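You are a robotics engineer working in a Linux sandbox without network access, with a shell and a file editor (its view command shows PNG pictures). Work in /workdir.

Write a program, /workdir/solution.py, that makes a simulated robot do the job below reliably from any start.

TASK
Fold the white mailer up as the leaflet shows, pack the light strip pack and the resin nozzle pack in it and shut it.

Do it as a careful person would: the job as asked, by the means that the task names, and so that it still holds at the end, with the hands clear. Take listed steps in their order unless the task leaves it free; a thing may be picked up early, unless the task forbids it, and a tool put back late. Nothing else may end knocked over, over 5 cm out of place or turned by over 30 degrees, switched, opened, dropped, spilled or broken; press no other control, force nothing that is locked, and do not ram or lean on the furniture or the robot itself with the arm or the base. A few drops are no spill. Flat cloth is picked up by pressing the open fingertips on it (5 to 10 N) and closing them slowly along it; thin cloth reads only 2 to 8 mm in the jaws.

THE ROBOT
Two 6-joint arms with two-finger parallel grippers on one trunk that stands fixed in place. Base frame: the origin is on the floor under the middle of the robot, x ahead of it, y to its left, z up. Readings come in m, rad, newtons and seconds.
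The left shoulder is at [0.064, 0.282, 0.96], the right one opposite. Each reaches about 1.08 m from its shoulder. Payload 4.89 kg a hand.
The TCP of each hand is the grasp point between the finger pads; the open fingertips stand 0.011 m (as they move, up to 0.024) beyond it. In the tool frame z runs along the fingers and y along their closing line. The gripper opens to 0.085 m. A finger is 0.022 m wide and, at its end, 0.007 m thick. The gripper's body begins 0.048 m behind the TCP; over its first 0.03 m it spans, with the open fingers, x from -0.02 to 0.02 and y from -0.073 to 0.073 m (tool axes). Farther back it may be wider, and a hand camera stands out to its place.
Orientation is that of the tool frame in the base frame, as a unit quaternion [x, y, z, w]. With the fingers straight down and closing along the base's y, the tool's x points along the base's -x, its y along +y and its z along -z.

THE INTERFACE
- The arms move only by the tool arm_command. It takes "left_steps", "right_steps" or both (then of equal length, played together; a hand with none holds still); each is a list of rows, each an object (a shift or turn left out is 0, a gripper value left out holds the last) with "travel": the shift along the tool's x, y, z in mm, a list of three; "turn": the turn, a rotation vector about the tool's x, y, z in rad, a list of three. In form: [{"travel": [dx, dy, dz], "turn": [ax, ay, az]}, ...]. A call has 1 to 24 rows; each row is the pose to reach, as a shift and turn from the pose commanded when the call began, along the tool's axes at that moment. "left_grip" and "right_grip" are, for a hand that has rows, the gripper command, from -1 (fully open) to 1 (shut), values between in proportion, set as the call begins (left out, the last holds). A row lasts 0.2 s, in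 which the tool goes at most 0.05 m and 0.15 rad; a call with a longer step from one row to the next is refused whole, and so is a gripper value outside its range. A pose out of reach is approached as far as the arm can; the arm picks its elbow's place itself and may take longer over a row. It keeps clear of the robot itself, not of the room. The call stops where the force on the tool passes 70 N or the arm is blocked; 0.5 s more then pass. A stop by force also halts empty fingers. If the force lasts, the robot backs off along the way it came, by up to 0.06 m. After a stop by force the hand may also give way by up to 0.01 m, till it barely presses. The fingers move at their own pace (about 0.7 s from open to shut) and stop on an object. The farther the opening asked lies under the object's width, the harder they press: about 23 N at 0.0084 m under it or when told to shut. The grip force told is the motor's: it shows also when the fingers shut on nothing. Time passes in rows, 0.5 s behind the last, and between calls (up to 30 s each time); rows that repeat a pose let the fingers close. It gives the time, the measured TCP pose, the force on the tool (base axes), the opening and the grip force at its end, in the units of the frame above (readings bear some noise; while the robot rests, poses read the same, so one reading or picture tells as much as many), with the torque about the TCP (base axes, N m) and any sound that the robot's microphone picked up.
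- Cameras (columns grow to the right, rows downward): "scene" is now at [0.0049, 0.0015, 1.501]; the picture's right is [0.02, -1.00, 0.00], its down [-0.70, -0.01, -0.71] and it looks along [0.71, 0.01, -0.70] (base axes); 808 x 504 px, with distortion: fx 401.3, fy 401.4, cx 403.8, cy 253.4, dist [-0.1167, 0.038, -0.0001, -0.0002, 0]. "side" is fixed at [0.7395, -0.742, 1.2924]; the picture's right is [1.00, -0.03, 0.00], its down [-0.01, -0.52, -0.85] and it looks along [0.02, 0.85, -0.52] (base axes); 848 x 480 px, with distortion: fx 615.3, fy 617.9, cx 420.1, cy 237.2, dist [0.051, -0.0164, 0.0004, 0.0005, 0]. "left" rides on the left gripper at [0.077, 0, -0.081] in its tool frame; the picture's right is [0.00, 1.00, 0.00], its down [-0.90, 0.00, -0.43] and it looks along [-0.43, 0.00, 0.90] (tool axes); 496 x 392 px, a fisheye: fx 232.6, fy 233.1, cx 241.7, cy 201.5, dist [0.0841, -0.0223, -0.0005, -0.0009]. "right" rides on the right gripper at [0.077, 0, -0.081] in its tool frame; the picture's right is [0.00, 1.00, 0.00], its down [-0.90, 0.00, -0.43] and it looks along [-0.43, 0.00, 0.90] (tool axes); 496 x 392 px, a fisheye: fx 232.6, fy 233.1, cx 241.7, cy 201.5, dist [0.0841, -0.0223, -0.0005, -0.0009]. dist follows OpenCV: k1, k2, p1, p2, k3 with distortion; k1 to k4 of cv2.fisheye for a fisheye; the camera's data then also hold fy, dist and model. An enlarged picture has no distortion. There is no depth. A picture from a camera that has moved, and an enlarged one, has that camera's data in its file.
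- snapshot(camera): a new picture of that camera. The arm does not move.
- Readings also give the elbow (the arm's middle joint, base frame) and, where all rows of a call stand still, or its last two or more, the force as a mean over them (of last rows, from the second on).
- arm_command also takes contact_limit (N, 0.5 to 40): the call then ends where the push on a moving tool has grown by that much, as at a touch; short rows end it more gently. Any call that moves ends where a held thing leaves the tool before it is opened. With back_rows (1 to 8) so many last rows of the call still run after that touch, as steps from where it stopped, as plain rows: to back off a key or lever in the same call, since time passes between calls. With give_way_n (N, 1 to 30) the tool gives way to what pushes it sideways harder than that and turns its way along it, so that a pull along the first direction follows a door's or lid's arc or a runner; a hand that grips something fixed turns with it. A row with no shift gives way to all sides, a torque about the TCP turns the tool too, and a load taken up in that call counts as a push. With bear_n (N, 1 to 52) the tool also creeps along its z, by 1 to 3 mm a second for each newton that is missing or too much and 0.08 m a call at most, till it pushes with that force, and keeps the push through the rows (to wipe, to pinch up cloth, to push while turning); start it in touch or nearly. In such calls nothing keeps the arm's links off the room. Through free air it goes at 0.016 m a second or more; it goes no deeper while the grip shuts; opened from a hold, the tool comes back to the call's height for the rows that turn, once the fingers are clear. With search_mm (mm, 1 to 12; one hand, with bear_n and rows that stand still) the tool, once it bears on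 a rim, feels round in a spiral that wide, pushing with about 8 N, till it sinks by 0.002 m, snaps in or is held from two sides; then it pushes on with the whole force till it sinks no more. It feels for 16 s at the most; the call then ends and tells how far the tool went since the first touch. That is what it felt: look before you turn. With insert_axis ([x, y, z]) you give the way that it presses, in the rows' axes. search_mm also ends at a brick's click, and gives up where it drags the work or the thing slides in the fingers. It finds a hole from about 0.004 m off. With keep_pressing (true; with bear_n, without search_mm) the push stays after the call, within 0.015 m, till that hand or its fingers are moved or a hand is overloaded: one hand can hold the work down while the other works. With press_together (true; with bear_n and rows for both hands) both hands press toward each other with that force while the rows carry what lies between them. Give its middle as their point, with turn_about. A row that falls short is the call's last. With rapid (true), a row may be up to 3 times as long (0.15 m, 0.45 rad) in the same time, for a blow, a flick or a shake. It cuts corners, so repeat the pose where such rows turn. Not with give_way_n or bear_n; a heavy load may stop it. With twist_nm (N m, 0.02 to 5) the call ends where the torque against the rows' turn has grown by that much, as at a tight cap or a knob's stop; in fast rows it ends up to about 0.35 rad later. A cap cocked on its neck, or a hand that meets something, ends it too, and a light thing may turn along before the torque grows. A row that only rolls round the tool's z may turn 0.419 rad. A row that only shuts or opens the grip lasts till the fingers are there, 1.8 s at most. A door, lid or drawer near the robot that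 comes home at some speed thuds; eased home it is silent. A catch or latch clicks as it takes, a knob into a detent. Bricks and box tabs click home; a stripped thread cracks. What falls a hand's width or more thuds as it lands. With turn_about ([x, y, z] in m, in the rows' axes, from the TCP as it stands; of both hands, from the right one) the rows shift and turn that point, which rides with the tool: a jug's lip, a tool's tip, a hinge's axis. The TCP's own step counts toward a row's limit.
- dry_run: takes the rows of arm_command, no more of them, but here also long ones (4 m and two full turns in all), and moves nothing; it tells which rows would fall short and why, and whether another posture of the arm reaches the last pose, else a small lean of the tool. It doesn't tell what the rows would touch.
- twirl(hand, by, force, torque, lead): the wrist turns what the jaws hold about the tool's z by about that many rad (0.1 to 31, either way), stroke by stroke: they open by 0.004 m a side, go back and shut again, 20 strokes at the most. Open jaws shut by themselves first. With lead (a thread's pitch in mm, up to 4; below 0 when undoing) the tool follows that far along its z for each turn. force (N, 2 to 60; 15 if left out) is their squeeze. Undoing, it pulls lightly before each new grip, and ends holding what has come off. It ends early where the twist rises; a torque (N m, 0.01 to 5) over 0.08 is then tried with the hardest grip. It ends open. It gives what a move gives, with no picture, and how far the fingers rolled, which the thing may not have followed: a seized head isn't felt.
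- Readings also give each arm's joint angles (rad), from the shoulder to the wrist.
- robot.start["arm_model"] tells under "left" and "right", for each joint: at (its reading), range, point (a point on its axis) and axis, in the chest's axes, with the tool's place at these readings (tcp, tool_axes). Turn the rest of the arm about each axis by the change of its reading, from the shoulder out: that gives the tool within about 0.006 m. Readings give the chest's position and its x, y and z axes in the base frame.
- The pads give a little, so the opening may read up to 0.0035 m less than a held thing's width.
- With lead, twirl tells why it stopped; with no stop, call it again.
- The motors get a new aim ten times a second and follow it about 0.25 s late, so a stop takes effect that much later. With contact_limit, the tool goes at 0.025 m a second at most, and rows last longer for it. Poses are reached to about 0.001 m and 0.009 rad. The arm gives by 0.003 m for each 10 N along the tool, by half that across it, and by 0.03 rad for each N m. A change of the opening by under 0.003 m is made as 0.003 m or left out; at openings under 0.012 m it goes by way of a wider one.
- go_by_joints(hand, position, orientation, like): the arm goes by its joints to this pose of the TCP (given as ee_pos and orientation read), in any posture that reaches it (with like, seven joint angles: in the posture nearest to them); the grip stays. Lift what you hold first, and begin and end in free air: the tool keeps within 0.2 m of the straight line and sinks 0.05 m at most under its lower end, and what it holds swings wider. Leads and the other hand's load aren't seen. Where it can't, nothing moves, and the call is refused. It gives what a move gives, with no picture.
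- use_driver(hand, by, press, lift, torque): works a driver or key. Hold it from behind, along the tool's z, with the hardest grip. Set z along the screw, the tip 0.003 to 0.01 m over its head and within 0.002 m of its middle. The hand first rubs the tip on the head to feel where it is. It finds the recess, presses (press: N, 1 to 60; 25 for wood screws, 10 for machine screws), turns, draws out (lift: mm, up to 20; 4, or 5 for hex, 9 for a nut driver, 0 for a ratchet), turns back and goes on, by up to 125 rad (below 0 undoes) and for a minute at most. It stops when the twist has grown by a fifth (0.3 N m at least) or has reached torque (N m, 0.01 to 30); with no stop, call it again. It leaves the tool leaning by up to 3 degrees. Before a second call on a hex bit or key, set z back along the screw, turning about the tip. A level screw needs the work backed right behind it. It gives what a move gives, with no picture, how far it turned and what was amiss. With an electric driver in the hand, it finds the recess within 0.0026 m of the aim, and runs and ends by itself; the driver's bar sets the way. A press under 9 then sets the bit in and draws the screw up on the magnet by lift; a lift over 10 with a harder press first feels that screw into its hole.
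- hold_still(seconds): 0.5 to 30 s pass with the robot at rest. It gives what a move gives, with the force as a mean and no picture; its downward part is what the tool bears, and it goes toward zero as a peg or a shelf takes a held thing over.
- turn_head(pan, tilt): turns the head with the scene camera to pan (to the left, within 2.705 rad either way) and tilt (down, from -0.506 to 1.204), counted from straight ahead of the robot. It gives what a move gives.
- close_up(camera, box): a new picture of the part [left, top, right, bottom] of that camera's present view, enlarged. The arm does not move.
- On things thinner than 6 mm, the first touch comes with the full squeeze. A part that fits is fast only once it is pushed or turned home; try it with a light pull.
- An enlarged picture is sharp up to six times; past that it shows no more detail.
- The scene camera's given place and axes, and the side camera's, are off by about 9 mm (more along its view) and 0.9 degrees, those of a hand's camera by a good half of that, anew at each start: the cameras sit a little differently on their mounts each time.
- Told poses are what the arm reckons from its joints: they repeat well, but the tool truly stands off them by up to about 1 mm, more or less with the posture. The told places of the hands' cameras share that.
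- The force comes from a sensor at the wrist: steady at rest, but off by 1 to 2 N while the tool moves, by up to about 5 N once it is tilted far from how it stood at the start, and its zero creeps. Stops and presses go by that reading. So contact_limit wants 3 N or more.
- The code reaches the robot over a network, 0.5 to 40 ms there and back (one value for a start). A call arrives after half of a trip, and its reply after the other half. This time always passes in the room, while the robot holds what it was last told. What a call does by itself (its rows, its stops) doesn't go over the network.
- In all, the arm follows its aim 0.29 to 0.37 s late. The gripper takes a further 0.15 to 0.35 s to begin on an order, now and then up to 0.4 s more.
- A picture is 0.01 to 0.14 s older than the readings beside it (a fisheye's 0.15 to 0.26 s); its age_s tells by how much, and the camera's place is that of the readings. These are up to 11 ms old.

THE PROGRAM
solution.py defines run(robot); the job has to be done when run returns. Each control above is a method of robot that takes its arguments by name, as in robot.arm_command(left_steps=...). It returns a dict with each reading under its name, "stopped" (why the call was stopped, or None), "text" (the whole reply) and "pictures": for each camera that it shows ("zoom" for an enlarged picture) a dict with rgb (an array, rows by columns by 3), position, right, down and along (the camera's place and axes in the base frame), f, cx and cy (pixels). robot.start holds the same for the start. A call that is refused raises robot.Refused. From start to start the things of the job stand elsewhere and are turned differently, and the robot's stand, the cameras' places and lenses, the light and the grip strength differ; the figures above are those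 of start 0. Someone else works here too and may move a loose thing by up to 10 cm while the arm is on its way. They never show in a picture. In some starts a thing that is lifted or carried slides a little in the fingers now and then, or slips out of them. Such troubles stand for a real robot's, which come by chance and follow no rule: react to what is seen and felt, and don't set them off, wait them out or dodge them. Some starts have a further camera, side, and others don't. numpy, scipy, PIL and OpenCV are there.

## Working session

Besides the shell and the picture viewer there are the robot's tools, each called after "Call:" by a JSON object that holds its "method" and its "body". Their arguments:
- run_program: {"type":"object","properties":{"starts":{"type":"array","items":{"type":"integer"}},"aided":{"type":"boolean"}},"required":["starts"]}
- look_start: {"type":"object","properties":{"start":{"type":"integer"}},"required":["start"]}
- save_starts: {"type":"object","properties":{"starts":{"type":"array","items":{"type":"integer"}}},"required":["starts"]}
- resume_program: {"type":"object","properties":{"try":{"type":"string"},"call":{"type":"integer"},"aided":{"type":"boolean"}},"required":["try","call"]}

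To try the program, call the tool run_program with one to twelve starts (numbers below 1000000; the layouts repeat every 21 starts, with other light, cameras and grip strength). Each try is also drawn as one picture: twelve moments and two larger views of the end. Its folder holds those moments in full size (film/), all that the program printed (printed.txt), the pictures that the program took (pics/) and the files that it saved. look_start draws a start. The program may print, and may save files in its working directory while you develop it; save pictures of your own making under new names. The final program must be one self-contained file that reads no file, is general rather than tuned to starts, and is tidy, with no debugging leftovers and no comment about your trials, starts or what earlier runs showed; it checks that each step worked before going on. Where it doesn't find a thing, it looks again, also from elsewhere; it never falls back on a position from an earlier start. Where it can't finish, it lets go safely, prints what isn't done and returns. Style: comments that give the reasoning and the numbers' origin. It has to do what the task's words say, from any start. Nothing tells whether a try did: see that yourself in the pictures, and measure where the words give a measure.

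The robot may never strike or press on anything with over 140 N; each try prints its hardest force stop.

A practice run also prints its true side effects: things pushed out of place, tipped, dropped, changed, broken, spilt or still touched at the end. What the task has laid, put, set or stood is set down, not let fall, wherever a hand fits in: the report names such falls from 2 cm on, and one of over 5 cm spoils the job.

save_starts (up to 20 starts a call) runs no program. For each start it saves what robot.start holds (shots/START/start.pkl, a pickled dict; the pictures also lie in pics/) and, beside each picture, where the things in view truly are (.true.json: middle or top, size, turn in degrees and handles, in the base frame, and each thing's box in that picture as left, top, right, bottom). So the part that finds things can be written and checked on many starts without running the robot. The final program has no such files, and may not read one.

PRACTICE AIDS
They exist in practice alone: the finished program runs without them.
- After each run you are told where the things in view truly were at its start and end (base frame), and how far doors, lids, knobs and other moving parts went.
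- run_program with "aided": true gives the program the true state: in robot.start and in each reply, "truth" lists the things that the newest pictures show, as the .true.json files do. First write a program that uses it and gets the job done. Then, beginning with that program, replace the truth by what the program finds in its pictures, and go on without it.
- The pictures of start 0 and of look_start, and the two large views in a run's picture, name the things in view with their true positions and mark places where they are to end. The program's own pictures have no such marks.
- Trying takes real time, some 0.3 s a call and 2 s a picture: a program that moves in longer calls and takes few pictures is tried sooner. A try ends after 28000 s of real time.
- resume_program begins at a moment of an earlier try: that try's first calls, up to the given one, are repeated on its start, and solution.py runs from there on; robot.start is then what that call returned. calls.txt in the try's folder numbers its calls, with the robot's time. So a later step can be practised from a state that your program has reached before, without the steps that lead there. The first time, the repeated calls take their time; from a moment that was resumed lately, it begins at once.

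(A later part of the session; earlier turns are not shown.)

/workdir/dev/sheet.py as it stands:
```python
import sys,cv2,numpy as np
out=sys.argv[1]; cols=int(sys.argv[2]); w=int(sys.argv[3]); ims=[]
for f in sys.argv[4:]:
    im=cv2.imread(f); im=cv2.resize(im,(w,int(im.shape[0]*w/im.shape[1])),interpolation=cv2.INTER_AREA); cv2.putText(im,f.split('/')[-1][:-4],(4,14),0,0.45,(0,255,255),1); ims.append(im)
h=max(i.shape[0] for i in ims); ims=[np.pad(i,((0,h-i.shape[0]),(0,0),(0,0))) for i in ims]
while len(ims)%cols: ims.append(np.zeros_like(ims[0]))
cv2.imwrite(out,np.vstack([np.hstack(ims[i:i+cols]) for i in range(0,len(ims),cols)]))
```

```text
truly, at the end (base frame, m): white mailer middle [0.716, -0.002, 0.731], turned -88.0 degrees; light strip pack middle [0.726, -0.048, 0.741], turned -178.0 degrees; white mailer inside top [0.72, -0.002, 0.733], turned -88.0 degrees; resin nozzle pack middle [0.719, 0.016, 0.741], turned -178.0 degrees; water bottle middle [0.41, -0.75, 0.976], turned 180.0 degrees; water bottle cap middle [0.41, -0.75, 1.051], turned 180.0 degrees; rinsing glass middle [0.41, -0.89, 0.938], turned 180.0 degrees; blue polish bottle middle [0.72, 0.675, 0.767], turned -90.0 degrees; blue paint jar middle [0.43, -0.78, 0.69], turned -105.0 degrees; paint drawer middle [0.37, -0.807, 0.698], slid to 0.0 (shut 0.0, open 0.33)
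truly, parts that move: white mailer right front ear turns from 90 (shut) to 0 (open) degrees: -0 at the start, -17.5 to 144.9 on the way, 89.5 at the end; white mailer left inner wall turns from 90 (shut) to 0 (open) degrees: 0 at the start, 0 to 118.4 on the way, 93.2 at the end; white mailer front wall turns from 90 (shut) to 0 (open) degrees: 0 at the start, 0 to 142.6 on the way, 89.5 at the end; white mailer left front ear turns from 90 (shut) to 0 (open) degrees: -0 at the start, -17.5 to 149.8 on the way, 89.5 at the end; white mailer left wall top turns from 90 (shut) to 0 (open) degrees: 0 at the start, -0.2 to 87.6 on the way, 86.1 at the end; white mailer right inner wall turns from 90 (shut) to 0 (open) degrees: 0 at the start, 0 to 103.8 on the way, 89.3 at the end; white mailer right wall top turns from 90 (shut) to 0 (open) degrees: 0 at the start, -0.1 to 99.3 on the way, 90 at the end; white mailer right outer wall turns from 90 (shut) to 0 (open) degrees: -0 at the start, -0 to 90.4 on the way, 89.5 at the end
The mailer is folded, packed and shut.

start 319: the program ran to its end; ended at 1075 s after 472 calls; force stops 0; side effects: none; picture: runs/099_start319/film.png
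truly, at the start (base frame, m): white mailer middle [0.755, -0.037, 0.731], turned -114.0 degrees; light strip pack middle [0.83, -0.289, 0.738], turned -50.0 degrees; white mailer inside top [0.759, -0.039, 0.733], turned -114.0 degrees; resin nozzle pack middle [0.96, -0.273, 0.738], turned 54.0 degrees; white mailer left front ear middle [0.725, 0.095, 0.731], turned to -0.0 degrees (shut 90.0, open 0.0); white mailer left inner wall middle [0.831, 0.129, 0.731], turned to 0.0 degrees (shut 90.0, open 0.0); white mailer left wall top middle [0.818, 0.1, 0.731], turned to 0.0 degrees (shut 90.0, open 0.0); white mailer left outer wall middle [0.804, 0.07, 0.731], turned to -0.0 degrees (shut 90.0, open 0.0); white mailer front wall middle [0.68, -0.003, 0.731], turned to 0.0 degrees (shut 90.0, open 0.0); white mailer right inner wall middle [0.679, -0.204, 0.731], turned to 0.0 degrees (shut 90.0, open 0.0); white mailer right wall top middle [0.693, -0.175, 0.731], turned to 0.0 degrees (shut 90.0, open 0.0); white mailer left back ear middle [0.875, 0.027, 0.731], turned to 0.0 degrees (shut 90.0, open 0.0); white mailer right back ear middle [0.785, -0.17, 0.731], turned to 0.0 degrees (shut 90.0, open 0.0); white mailer right outer wall middle [0.706, -0.145, 0.731], turned to -0.0 degrees (shut 90.0, open 0.0); duster middle [0.836, 0.466, 0.746], its own corners [[0.791, 0.57, 0.733], [0.886, 0.51, 0.733], [0.779, 0.372, 0.733], [0.861, 0.462, 0.747]], 27% lying open; white mailer right lid wing middle [0.865, -0.196, 0.731], turned to 0.0 degrees (shut 90.0, open 0.0)
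truly, at the end (base frame, m): white mailer middle [0.66, 0.04, 0.731], turned -87.0 degrees; light strip pack middle [0.667, -0.004, 0.741], turned 7.0 degrees; white mailer inside top [0.664, 0.041, 0.733], turned -87.0 degrees; resin nozzle pack middle [0.656, 0.059, 0.741], turned 4.0 degrees; water bottle middle [0.36, -0.7, 0.976], turned -180.0 degrees; rinsing glass middle [0.36, -0.84, 0.938], turned -180.0 degrees; blue polish bottle middle [0.67, 0.725, 0.767], turned -90.0 degrees; paint drawer middle [0.32, -0.757, 0.698], slid to 0.0 (shut 0.0, open 0.33); duster middle [0.836, 0.466, 0.746], its own corners [[0.791, 0.57, 0.733], [0.886, 0.51, 0.733], [0.779, 0.372, 0.733], [0.861, 0.462, 0.747]], 27% lying open
truly, parts that move: white mailer left front ear turns from 90 (shut) to 0 (open) degrees: -0 at the start, -10.5 to 150.5 on the way, 89.5 at the end; white mailer left inner wall turns from 90 (shut) to 0 (open) degrees: 0 at the start, 0 to 118.6 on the way, 93.6 at the end; white mailer left wall top turns from 90 (shut) to 0 (open) degrees: 0 at the start, -0.3 to 87.1 on the way, 85.6 at the end; white mailer left outer wall turns from 90 (shut) to 0 (open) degrees: -0 at the start, -0 to 91.9 on the way, 89.5 at the end; white mailer front wall turns from 90 (shut) to 0 (open) degrees: 0 at the start, 0 to 139.9 on the way, 89.5 at the end; white mailer right inner wall turns from 90 (shut) to 0 (open) degrees: 0 at the start, 0 to 108.1 on the way, 88.7 at the end; white mailer right wall top turns from 90 (shut) to 0 (open) degrees: 0 at the start, -0.1 to 99.6 on the way, 90.6 at the end; white mailer left back ear turns from 90 (shut) to 0 (open) degrees: 0 at the start, -12.9 to 143.4 on the way, 89.5 at the end
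The mailer is folded, packed and shut.

start 320: the program ran to its end; ended at 1149 s after 502 calls; force stops 0; side effects: none; picture: runs/099_start320/film.png
truly, at the start (base frame, m): white mailer middle [0.755, 0.022, 0.731], turned -100.0 degrees; light strip pack middle [0.656, -0.266, 0.738], turned 21.0 degrees; white mailer inside top [0.759, 0.021, 0.733], turned -100.0 degrees; resin nozzle pack middle [0.849, -0.305, 0.738], turned -70.0 degrees; white mailer left front ear middle [0.694, 0.144, 0.731], turned to -0.0 degrees (shut 90.0, open 0.0); white mailer front wall middle [0.673, 0.037, 0.731], turned to 0.0 degrees (shut 90.0, open 0.0); white mailer left outer wall middle [0.776, 0.138, 0.731], turned to -0.0 degrees (shut 90.0, open 0.0); water bottle cap middle [0.36, -0.7, 1.051], turned 180.0 degrees; white mailer left wall top middle [0.782, 0.17, 0.731], turned to 0.0 degrees (shut 90.0, open 0.0); white mailer left inner wall middle [0.788, 0.202, 0.731], turned to 0.0 degrees (shut 90.0, open 0.0); water bottle middle [0.36, -0.7, 0.976], turned -180.0 degrees; white mailer right front ear middle [0.654, -0.07, 0.731], turned to -0.0 degrees (shut 90.0, open 0.0); white mailer left back ear middle [0.855, 0.114, 0.731], turned to 0.0 degrees (shut 90.0, open 0.0); white mailer right outer wall middle [0.733, -0.094, 0.731], turned to -0.0 degrees (shut 90.0, open 0.0); white mailer right inner wall middle [0.722, -0.158, 0.731], turned to 0.0 degrees (shut 90.0, open 0.0)
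truly, at the end (base frame, m): white mailer middle [0.667, 0.043, 0.731], turned -89.0 degrees; light strip pack middle [0.677, -0.003, 0.741], turned 3.0 degrees; white mailer inside top [0.671, 0.043, 0.733], turned -89.0 degrees; resin nozzle pack middle [0.668, 0.062, 0.741], turned 1.0 degrees; water bottle middle [0.36, -0.7, 0.976], turned -180.0 degrees; rinsing glass middle [0.36, -0.84, 0.938], turned -180.0 degrees; blue polish bottle middle [0.67, 0.725, 0.767], turned -90.0 degrees; white paint jar middle [0.48, -0.71, 0.69], turned -105.0 degrees; paint drawer middle [0.32, -0.757, 0.698], slid to 0.0 (shut 0.0, open 0.33); duster middle [0.836, 0.466, 0.746], its own corners [[0.791, 0.57, 0.733], [0.886, 0.51, 0.733], [0.779, 0.372, 0.733], [0.861, 0.462, 0.747]], 27% lying open
truly, parts that move: white mailer left front ear turns from 90 (shut) to 0 (open) degrees: -0 at the start, -12.7 to 147.8 on the way, 89.5 at the end; white mailer front wall turns from 90 (shut) to 0 (open) degrees: 0 at the start, 0 to 140.9 on the way, 89.4 at the end; white mailer left outer wall turns from 90 (shut) to 0 (open) degrees: -0 at the start, -0 to 91.4 on the way, 89.5 at the end; white mailer left wall top turns from 90 (shut) to 0 (open) degrees: 0 at the start, -0.2 to 92.5 on the way, 91.1 at the end; white mailer left inner wall turns from 90 (shut) to 0 (open) degrees: 0 at the start, 0 to 119.7 on the way, 88.2 at the end; white mailer right front ear turns from 90 (shut) to 0 (open) degrees: -0 at the start, -12.7 to 143.6 on the way, 89.5 at the end; white mailer left back ear turns from 90 (shut) to 0 (open) degrees: 0 at the start, -11.2 to 146.8 on the way, 89.5 at the end; white mailer right outer wall turns from 90 (shut) to 0 (open) degrees: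 -0 at the start, -0 to 90.4 on the way, 89.5 at the end
While trying to pack the resin nozzle pack: the resin nozzle pack is not where it was.
The mailer is folded, packed and shut.

start 321: the program ran to its end; ended at 1053 s after 461 calls; force stops 0; side effects: none; picture: runs/099_start321/film.png
truly, at the start (base frame, m): white mailer middle [0.749, -0.057, 0.731], turned -85.0 degrees; light strip pack middle [0.735, -0.316, 0.738], turned -42.0 degrees; white mailer inside top [0.753, -0.056, 0.733], turned -85.0 degrees; resin nozzle pack middle [0.893, -0.248, 0.738], turned -79.0 degrees; white mailer left front ear middle [0.657, 0.044, 0.731], turned to -0.0 degrees (shut 90.0, open 0.0); white mailer left inner wall middle [0.731, 0.126, 0.731], turned to 0.0 degrees (shut 90.0, open 0.0); white mailer left wall top middle [0.735, 0.094, 0.731], turned to 0.0 degrees (shut 90.0, open 0.0); white mailer left outer wall middle [0.738, 0.061, 0.731], turned to -0.0 degrees (shut 90.0, open 0.0); white mailer front wall middle [0.666, -0.064, 0.731], turned to 0.0 degrees (shut 90.0, open 0.0); water bottle cap middle [0.36, -0.7, 1.051], turned 180.0 degrees; white mailer left back ear middle [0.82, 0.059, 0.731], turned to 0.0 degrees (shut 90.0, open 0.0); white mailer right front ear middle [0.677, -0.173, 0.731], turned to -0.0 degrees (shut 90.0, open 0.0); water bottle middle [0.36, -0.7, 0.976], turned -180.0 degrees; white mailer right inner wall middle [0.766, -0.239, 0.731], turned to 0.0 degrees (shut 90.0, open 0.0); white mailer right wall top middle [0.763, -0.207, 0.731], turned to 0.0 degrees (shut 90.0, open 0.0); white mailer right outer wall middle [0.76, -0.174, 0.731], turned to -0.0 degrees (shut 90.0, open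 0.0)
truly, at the end (base frame, m): white mailer middle [0.666, 0.045, 0.731], turned -89.0 degrees; light strip pack middle [0.671, -0.001, 0.741], turned 2.0 degrees; white mailer inside top [0.67, 0.045, 0.733], turned -89.0 degrees; resin nozzle pack middle [0.667, 0.065, 0.741], turned -178.0 degrees; water bottle middle [0.36, -0.7, 0.976], turned -180.0 degrees; white paint jar cap middle [0.48, -0.71, 0.707], turned -105.0 degrees; blue polish bottle middle [0.67, 0.725, 0.767], turned -90.0 degrees; rinsing glass middle [0.36, -0.84, 0.938], turned -180.0 degrees; white paint jar middle [0.48, -0.71, 0.69], turned -105.0 degrees; blue paint jar cap middle [0.38, -0.73, 0.707], turned -105.0 degrees; yellow paint jar cap middle [0.28, -0.71, 0.707], turned -105.0 degrees; paint drawer middle [0.32, -0.757, 0.698], slid to 0.0 (shut 0.0, open 0.33); duster middle [0.836, 0.466, 0.746], its own corners [[0.791, 0.57, 0.733], [0.886, 0.51, 0.733], [0.779, 0.372, 0.733], [0.861, 0.462, 0.747]], 27% lying open
truly, parts that move: white mailer left front ear turns from 90 (shut) to 0 (open) degrees: -0 at the start, -13.4 to 152.2 on the way, 89.5 at the end; white mailer left inner wall turns from 90 (shut) to 0 (open) degrees: 0 at the start, 0 to 119.2 on the way, 93.9 at the end; white mailer left wall top turns from 90 (shut) to 0 (open) degrees: 0 at the start, -0.3 to 86.8 on the way, 85.3 at the end; white mailer left outer wall turns from 90 (shut) to 0 (open) degrees: -0 at the start, -0 to 92.2 on the way, 89.5 at the end; white mailer front wall turns from 90 (shut) to 0 (open) degrees: 0 at the start, 0 to 141.3 on the way, 89.5 at the end; white mailer left back ear turns from 90 (shut) to 0 (open) degrees: 0 at the start, -13.1 to 145.2 on the way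, 89.5 at the end; white mailer right front ear turns from 90 (shut) to 0 (open) degrees: -0 at the start, -13.4 to 143.5 on the way, 89.5 at the end; white mailer right inner wall turns from 90 (shut) to 0 (open) degrees: 0 at the start, 0 to 109.6 on the way, 89.3 at the end
The mailer is folded, packed and shut.

start 322: the program ran to its end; ended at 1220 s after 527 calls; force stops 0; side effects: none; picture: runs/099_start322/film.png
truly, at the start (base frame, m): white mailer middle [0.8, -0.012, 0.731], turned 42.0 degrees; light strip pack middle [0.81, -0.276, 0.738], turned 71.0 degrees; white mailer inside top [0.798, -0.009, 0.733], turned 42.0 degrees; resin nozzle pack middle [0.986, -0.298, 0.738], turned 64.0 degrees; white mailer tuck flap middle [0.637, 0.168, 0.731], turned to -0.0 degrees (shut 90.0, open 0.0); white mailer lid middle [0.689, 0.11, 0.731], turned to -0.0 degrees (shut 90.0, open 0.0); white mailer right lid wing middle [0.762, 0.177, 0.731], turned to 0.0 degrees (shut 90.0, open 0.0); white mailer left lid wing middle [0.616, 0.045, 0.731], turned to 0.0 degrees (shut 90.0, open 0.0); white mailer back wall middle [0.744, 0.05, 0.731], turned to -0.0 degrees (shut 90.0, open 0.0); white mailer right back ear middle [0.826, 0.121, 0.731], turned to 0.0 degrees (shut 90.0, open 0.0); white mailer left back ear middle [0.665, -0.024, 0.731], turned to 0.0 degrees (shut 90.0, open 0.0); white mailer right outer wall middle [0.888, 0.067, 0.731], turned to -0.0 degrees (shut 90.0, open 0.0); white mailer right wall top middle [0.912, 0.089, 0.731], turned to 0.0 degrees (shut 90.0, open 0.0); white mailer left outer wall middle [0.713, -0.091, 0.731], turned to -0.0 degrees (shut 90.0, open 0.0); white mailer left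 inner wall middle [0.664, -0.135, 0.731], turned to 0.0 degrees (shut 90.0, open 0.0); white mailer right inner wall middle [0.936, 0.11, 0.731], turned to 0.0 degrees (shut 90.0, open 0.0)
truly, at the end (base frame, m): white mailer middle [0.662, 0.041, 0.731], turned -87.0 degrees; light strip pack middle [0.673, -0.003, 0.741], turned 5.0 degrees; white mailer inside top [0.666, 0.041, 0.733], turned -87.0 degrees; resin nozzle pack middle [0.662, 0.06, 0.741], turned 4.0 degrees; water bottle middle [0.36, -0.7, 0.976], turned 180.0 degrees; rinsing glass middle [0.36, -0.84, 0.938], turned 180.0 degrees; blue polish bottle middle [0.67, 0.725, 0.767], turned -90.0 degrees; white paint jar middle [0.48, -0.71, 0.69], turned -105.0 degrees; paint drawer middle [0.32, -0.757, 0.698], slid to 0.0 (shut 0.0, open 0.33); duster middle [0.836, 0.465, 0.746], its own corners [[0.791, 0.57, 0.733], [0.886, 0.509, 0.733], [0.779, 0.371, 0.733], [0.861, 0.462, 0.747]], 27% lying open
truly, parts that move: white mailer tuck flap turns from 90 (shut) to 0 (open) degrees: -0 at the start, -0 to 110.5 on the way, 90.3 at the end; white mailer lid turns from 90 (shut) to 0 (open) degrees: -0 at the start, -22.7 to 89.3 on the way, 89.3 at the end; white mailer right lid wing turns from 90 (shut) to 0 (open) degrees: 0 at the start, 0 to 151.2 on the way, 90.2 at the end; white mailer left lid wing turns from 90 (shut) to 0 (open) degrees: 0 at the start, 0 to 153.4 on the way, 91.5 at the end; white mailer back wall turns from 90 (shut) to 0 (open) degrees: -0 at the start, -0 to 142.3 on the way, 90.9 at the end; white mailer right back ear turns from 90 (shut) to 0 (open) degrees: 0 at the start, -12.8 to 144.3 on the way, 89.5 at the end; white mailer left back ear turns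 from 90 (shut) to 0 (open) degrees: 0 at the start, -12.8 to 143.4 on the way, 89.5 at the end; white mailer right outer wall turns from 90 (shut) to 0 (open) degrees: -0 at the start, -0 to 90.4 on the way, 89.5 at the end
The mailer is folded, packed and shut.

start 323: the program ran to its end; ended at 1196 s after 520 calls; force stops 0; side effects: none; picture: runs/099_start323/film.png
truly, at the start (base frame, m): white mailer middle [0.821, 0.107, 0.732], turned 67.0 degrees; light strip pack middle [0.869, -0.229, 0.738], turned 62.0 degrees; white mailer inside top [0.817, 0.109, 0.734], turned 67.0 degrees; resin nozzle pack middle [0.707, -0.334, 0.738], turned -102.0 degrees; white mailer lid middle [0.668, 0.172, 0.733], turned to 0.0 degrees (shut 90.0, open 0.0); white mailer tuck flap middle [0.596, 0.202, 0.733], turned to -0.0 degrees (shut 90.0, open 0.0); white mailer back wall middle [0.743, 0.14, 0.733], turned to 0.0 degrees (shut 90.0, open 0.0); white mailer left lid wing middle [0.629, 0.081, 0.732], turned to -0.0 degrees (shut 90.0, open 0.0); white mailer right lid wing middle [0.706, 0.263, 0.733], turned to 0.0 degrees (shut 90.0, open 0.0); white mailer left back ear middle [0.703, 0.039, 0.732], turned to 0.0 degrees (shut 90.0, open 0.0); white mailer right back ear middle [0.787, 0.239, 0.733], turned to -0.0 degrees (shut 90.0, open 0.0); white mailer left outer wall middle [0.775, -0.001, 0.732], turned to 0.2 degrees (shut 90.0, open 0.0); white mailer right outer wall middle [0.866, 0.216, 0.733], turned to 0.0 degrees (shut 90.0, open 0.0); white mailer left wall top middle [0.762, -0.032, 0.732], turned to 0.0 degrees (shut 90.0, open 0.0); white mailer right wall top middle [0.879, 0.246, 0.733], turned to 0.0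 degrees (shut 90.0, open 0.0); white mailer left inner wall middle [0.749, -0.061, 0.732], turned to 0.0 degrees (shut 90.0, open 0.0)
truly, at the end (base frame, m): white mailer middle [0.666, 0.04, 0.731], turned -87.0 degrees; light strip pack middle [0.671, -0.004, 0.741], turned 6.0 degrees; white mailer inside top [0.67, 0.04, 0.733], turned -87.0 degrees; resin nozzle pack middle [0.666, 0.06, 0.741], turned -176.0 degrees; water bottle middle [0.36, -0.7, 0.976], turned 180.0 degrees; blue polish bottle middle [0.67, 0.725, 0.767], turned -90.0 degrees; rinsing glass middle [0.36, -0.84, 0.938], turned 180.0 degrees; white paint jar middle [0.48, -0.71, 0.69], turned -105.0 degrees; paint drawer middle [0.32, -0.757, 0.698], slid to 0.0 (shut 0.0, open 0.33); duster middle [0.836, 0.465, 0.746], its own corners [[0.791, 0.57, 0.733], [0.886, 0.509, 0.733], [0.779, 0.371, 0.733], [0.861, 0.462, 0.747]], 27% lying open
truly, parts that move: white mailer lid turns from 90 (shut) to 0 (open) degrees: 0 at the start, -25.7 to 87.7 on the way, 87.7 at the end; white mailer tuck flap turns from 90 (shut) to 0 (open) degrees: -0 at the start, -0 to 106.2 on the way, 91.8 at the end; white mailer back wall turns from 90 (shut) to 0 (open) degrees: 0 at the start, 0 to 141.9 on the way, 90.9 at the end; white mailer left lid wing turns from 90 (shut) to 0 (open) degrees: -0 at the start, -0 to 151.9 on the way, 90.6 at the end; white mailer right lid wing turns from 90 (shut) to 0 (open) degrees: 0 at the start, 0 to 154 on the way, 91.8 at the end; white mailer left back ear turns from 90 (shut) to 0 (open) degrees: 0 at the start, -12 to 145.2 on the way, 89.5 at the end; white mailer right back ear turns from 90 (shut) to 0 (open) degrees: -0 at the start, -12 to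 146.3 on the way, 89.5 at the end; white mailer left outer wall turns from 90 (shut) to 0 (open) degrees: 0.2 at the start, 0 to 91.9 on the way, 89.5 at the end
The mailer is folded, packed and shut.
```

```bash
cd /workdir; for r in runs/0{58,59,69,75,77,80,85}_*; do l=$(grep -h -E "lid home" $r/full.log | tail -1 | cut -c1-120); [ -n "$l" ] && echo "${r#runs/} $l"; done; python3 dev/sheet.py /tmp/s.png 3 520 $(for s in 314 323 322 321; do ls runs/099_start$s/pics/*zoom.png | tail -5 | sed -n '1p;2p;3p'; done)
```

```text
058_start0   lid home: #483 t=934 [  0 -36  61] F [ 1 -1  3] w34 box [0 1 2] -0 t0 lid=92 tuck=88
058_start1   lid home: #423 t=850 [  0 -36  62] F [ 0 -1  3] w34 box [0 0 2] -1 t0 lid=92 tuck=88 back=91
058_start11   lid home: #480 t=939 [  0 -35  60] F [ 2  2 10] w34 box [1 0 1] -0 t0 lid=91 tuck=88
058_start2   lid home: #426 t=834 [ -1 -36  60] F [0 0 4] w34 box [1 0 1] -0 t0 lid=92 tuck=88
058_start7   lid home: #467 t=923 [  0 -36  62] F [2 0 5] w34 box [2 1 3] -1 t0 lid=92 tuck=88
058_start8   lid home: #462 t=914 [  0 -36  60] F [ 0 -1  3] w34 box [0 1 0] 0 t0 lid=91 tuck=88
059_start10   lid home: #416 t=829 [  0 -36  61] F [ 0 -1  3] w34 box [ 0 -1  2] -1 t0 lid=92 tuck=88 back=91
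059_start12   lid home: #454 t=907 [  0 -36  62] F [1 0 3] w34 box [ 2 -1  2] -0 t0 lid=92 tuck=88
059_start14   lid home: #469 t=922 [  0 -34  64] F [0 2 9] w35 box [ 2 -1  5] -0 t0 lid=92 tuck=88
059_start15   lid home: #409 t=828 [  0 -36  62] F [1 0 5] w34 box [ 1 -1  3] 0 t0 lid=92 tuck=88
059_start17   lid home: #449 t=891 [  0 -36  61] F [ 1 -1  2] w34 box [1 0 1] -0 t0 lid=92 tuck=88
059_start18   lid home: #434 t=877 [  0 -36  61] F [ 0 -1  3] w34 box [0 1 0] -1 t0 lid=91 tuck=89 back=91
059_start19   lid home: #434 t=864 [ -1 -36  60] F [1 0 2] w34 box [1 1 0] -0 t0 lid=91 tuck=89
059_start4   lid home: #459 t=944 [  0 -35  62] F [ 0 -1  5] w34 box [ 0 -1  3] -0 t0 lid=92 tuck=88
059_start5   lid home: #413 t=831 [  0 -36  61] F [1 0 4] w34 box [1 0 1] -0 t0 lid=92 tuck=88
059_start6   lid home: #426 t=853 [ -1 -36  61] F [ 2 -2  4] w34 box [1 0 2] -0 t0 lid=92 tuck=88 back=91
069_start105   lid home: #510 t=964 [  0 -37  61] F [1 0 3] w34 box [1 1 1] 0 t0 lid=91 tuck=88
069_start106   lid home: #457 t=906 [  0 -36  61] F [1 0 2] w34 box [ 0 -1  1] 0 t0 lid=92 tuck=88 back=91
069_start107   lid home: #455 t=916 [  0 -36  61] F [ 0 -1  4] w34 box [1 0 1] -0 t0 lid=92 tuck=88
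069_start108   lid home: #453 t=921 [  0 -36  62] F [1 0 7] w34 box [ 1 -1  2] -0 t0 lid=92 tuck=88 back=91
069_start109   lid home: #450 t=923 [  0 -37  60] F [ 0 -1  2] w34 box [ 1 -1  0] 0 t0 lid=91 tuck=88
069_start115   lid home: #450 t=899 [ -1 -36  61] F [1 0 4] w34 box [2 0 2] -0 t0 lid=92 tuck=88 back=91
069_start117   lid home: #510 t=986 [  0 -36  60] F [0 0 2] w34 box [0 0 1] 0 t0 lid=92 tuck=88
069_start118   lid home: #477 t=934 [  0 -35  63] F [0 0 7] w34 box [ 0 -1  3] -1 t0 lid=92 tuck=88
069_start119   lid home: #510 t=990 [  0 -36  62] F [ 1 -1  5] w34 box [ 0 -1  2] 0 t0 lid=92 tuck=88 back=91
069_start120   lid home: #447 t=876 [  0 -36  61] F [1 0 1] w34 box [1 1 0] -1 t0 lid=91 tuck=89 back=91
075_start19   lid home: #520 t=1071 [  0 -36  60] F [ 1 -1  2] w34 box [0 0 1] -0 t0 lid=91 tuck=88 back=91
075_start3   lid home: #579 t=1218 [  0 -36  62] F [ 0 -1  4] w34 box [ 0 -2  3] -0 t0 lid=92 tuck=88 back=91
077_start0   lid home: #510 t=1099 [  0 -36  61] F [ 0 -1  3] w34 box [0 1 0] -0 t0 lid=90 tuck=89 back=91
077_start11   lid home: #559 t=1197 [  0 -36  62] F [-1 -3  4] w34 box [ 0 -2  2] -0 t0 lid=92 tuck=88 back=90
085_start17   lid home: #531 t=1116 [ -1 -36  60] F [ 0 -1  3] w34 box [ 1  0 -1] -1 t0 lid=90 tuck=89
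085_start41   lid home: #667 t=1548 [  0 -36  61] F [1 0 2] w34 box [ 3  2 -1] 0 t0 lid=90 tuck=90
085_start62   lid home: #644 t=1474 [  0 -35  60] F [ 1 -1  2] w34 box [ 3  0 -2] -1 t0 lid=90 tuck=89 back=91
```

View /tmp/s.png

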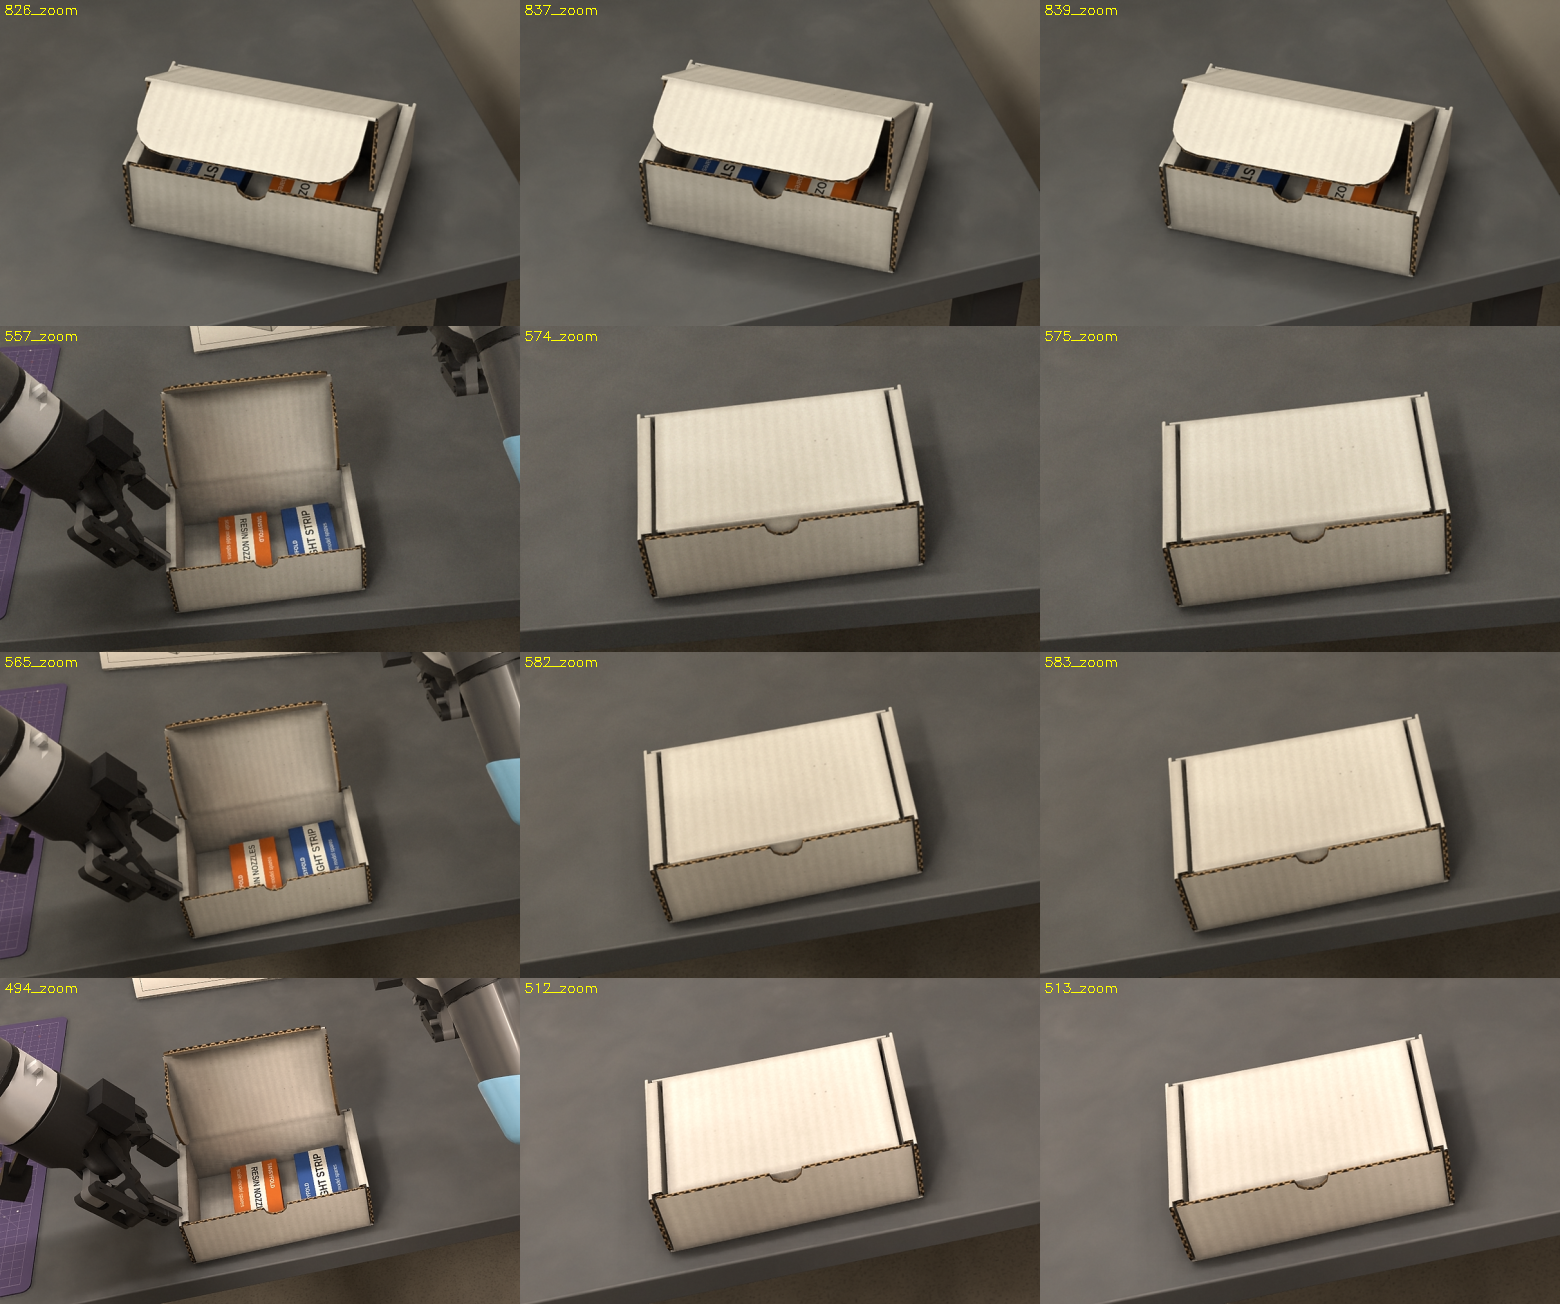

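```bash
cd /workdir && for r in runs/0{69,75,77,85}_*; do [ -f $r/full.log ] || continue; echo "${r#runs/} cal $(grep -h calibrated $r/full.log | sed 's/.*calibrated \[\([^]]*\)\].*/\1/' | awk '{printf "%s ",$3}') | $(grep -h felt $r/full.log | awk '{printf "%s/%s ",$2,$3}' | cut -c1-150)"; done; python3 dev/sheet.py /tmp/s.png 4 400 $(ls runs/099_start314/pics/*zoom.png | tail -24 | head -16)
```

```text
069_start105 cal 732.8 730.4  | 733.0/w86 732.9/w86 731.2/w25 730.2/w66 729.8/w54 730.0/w54 730.5/w54 731.4/w27 731.5/w25 785.2/w74 
069_start106 cal 729.7 730.1  | 732.7/w86 732.6/w86 731.3/w25 730.1/w62 730.3/w52 730.5/w52 730.3/w52 731.6/w25 731.8/w25 786.2/w73 
069_start107 cal 730.7 729.6  | 732.8/w86 732.7/w86 731.5/w25 729.9/w63 730.7/w53 730.6/w53 730.2/w53 731.7/w25 731.7/w26 786.6/w72 
069_start108 cal 728.6 728.8  | 733.5/w86 733.2/w86 730.9/w26 730.5/w64 729.9/w54 729.7/w54 730.6/w54 732.1/w25 731.0/w25 783.5/w75 
069_start109 cal 731.1 730.7  | 732.8/w86 732.6/w86 731.5/w23 730.1/w61 730.4/w52 730.3/w51 730.5/w51 731.9/w24 731.9/w25 786.3/w72 
069_start115 cal 728.7 729.3  | 732.9/w86 731.4/w26 730.2/w64 730.2/w54 730.2/w54 730.2/w55 731.8/w26 731.6/w25 784.8/w75 
069_start117 cal 730.3 730.1  | 732.6/w86 732.6/w86 732.5/w86 731.2/w24 729.9/w62 730.1/w52 730.0/w52 730.3/w52 731.0/w24 731.2/w24 786.0/w72 
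069_start118 cal 729.7 727.6  | 732.5/w86 732.8/w86 732.6/w86 731.7/w25 729.9/w62 730.2/w52 730.1/w52 730.2/w45 731.4/w25 731.7/w23 786.3/w71 
069_start119 cal 732.5 728.5  | 732.4/w86 732.4/w86 732.4/w86 732.4/w86 731.1/w24 730.0/w62 730.2/w52 730.0/w52 730.2/w52 731.4/w25 731.4/w25 786.1/w72 
069_start120 cal 730.4 731.1  | 732.9/w86 730.7/w24 729.9/w63 729.8/w53 729.8/w53 730.5/w53 731.9/w25 730.9/w25 784.3/w73 
075_start0 cal 731.1 732.1  | 732.2/w86 732.3/w86 732.2/w86 732.1/w86 730.8/w25 728.9/w65 729.5/w54 729.5/w54 729.4/w54 729.6/w54 729.6/w54 731.1/w26 731.0/w25 
075_start11 cal 730.1  | 732.4/w86 732.6/w86 732.5/w86 732.4/w86 732.4/w86 732.5/w86 732.5/w86 732.6/w86 732.5/w86 732.5/w86 732.6/w86 732.5/w86 732.5/w86 732.6/w86 732.4/w86 
075_start19 cal 730.4 731.  | 732.3/w86 732.4/w86 732.5/w86 732.2/w86 732.4/w86 730.8/w22 729.1/w64 730.4/w53 730.4/w53 730.3/w53 730.0/w54 730.1/w53 731.2/w25 731.1/w25 731.8/w25 
075_start20 cal 733.9  | 732.6/w86 732.5/w86 732.6/w86 732.5/w86 732.6/w86 732.6/w86 732.5/w86 732.9/w86 732.7/w86 732.8/w86 732.5/w86 732.7/w86 732.6/w86 732.5/w86 732.6/w86 
075_start3 cal 727.7 731.2  | 731.1/w86 731.2/w86 731.5/w86 731.5/w86 730.4/w25 728.0/w66 729.7/w55 729.9/w55 729.9/w55 728.8/w55 729.0/w55 730.3/w26 730.5/w25 731.4/w26 731.5/w25 
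075_start41 cal 732.3 730.  | 732.8/w86 732.7/w86 731.6/w25 730.6/w26 731.4/w25 
077_start0 cal 731. 731.  | 732.4/w86 732.0/w86 732.2/w86 730.9/w25 729.0/w65 729.4/w54 729.6/w54 729.4/w54 729.8/w54 729.7/w54 730.7/w26 731.1/w25 730.8/w26 731.1/w25 785.8/w74 
077_start11 cal 729.5 731.9  | 732.5/w86 732.3/w86 732.4/w86 732.7/w86 732.5/w86 731.1/w25 729.3/w62 730.2/w52 729.8/w52 730.2/w51 729.8/w52 730.1/w52 731.6/w25 731.5/w25 731.5/w25 
077_start20 cal 735. 734.3  | 732.4/w86 732.4/w86 731.7/w25 729.6/w63 733.6/w43 
077_start41 cal 732.4 733.1  | 732.9/w86 732.6/w86 730.8/w25 729.7/w63 733.7/w42 730.2/w52 730.2/w52 730.2/w51 730.3/w52 730.1/w52 
085_start17 cal 732.1 732.3  | 732.3/w86 732.3/w86 732.2/w86 731.0/w24 728.6/w63 730.2/w53 730.3/w52 730.3/w52 729.9/w52 729.7/w52 731.4/w25 731.1/w24 731.6/w25 731.6/w25 785.8/w72 
085_start20 cal 734.  | 
085_start41 cal 731.9 731.1  | 733.1/w86 732.5/w86 731.5/w25 729.7/w62 729.7/w60 729.5/w62 733.9/w42 730.2/w52 729.7/w52 734.0/w42 734.0/w42 731.6/w25 731.5/w25 732.4/w53 786.0/w72 
085_start62 cal 733.4 733.7  | 733.3/w86 733.1/w86 731.5/w25 729.9/w64 733.8/w43 731.1/w54 730.8/w54 733.4/w43 733.7/w43 731.9/w25 732.1/w25 733.7/w42 787.9/w74 784.5/w74 
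```

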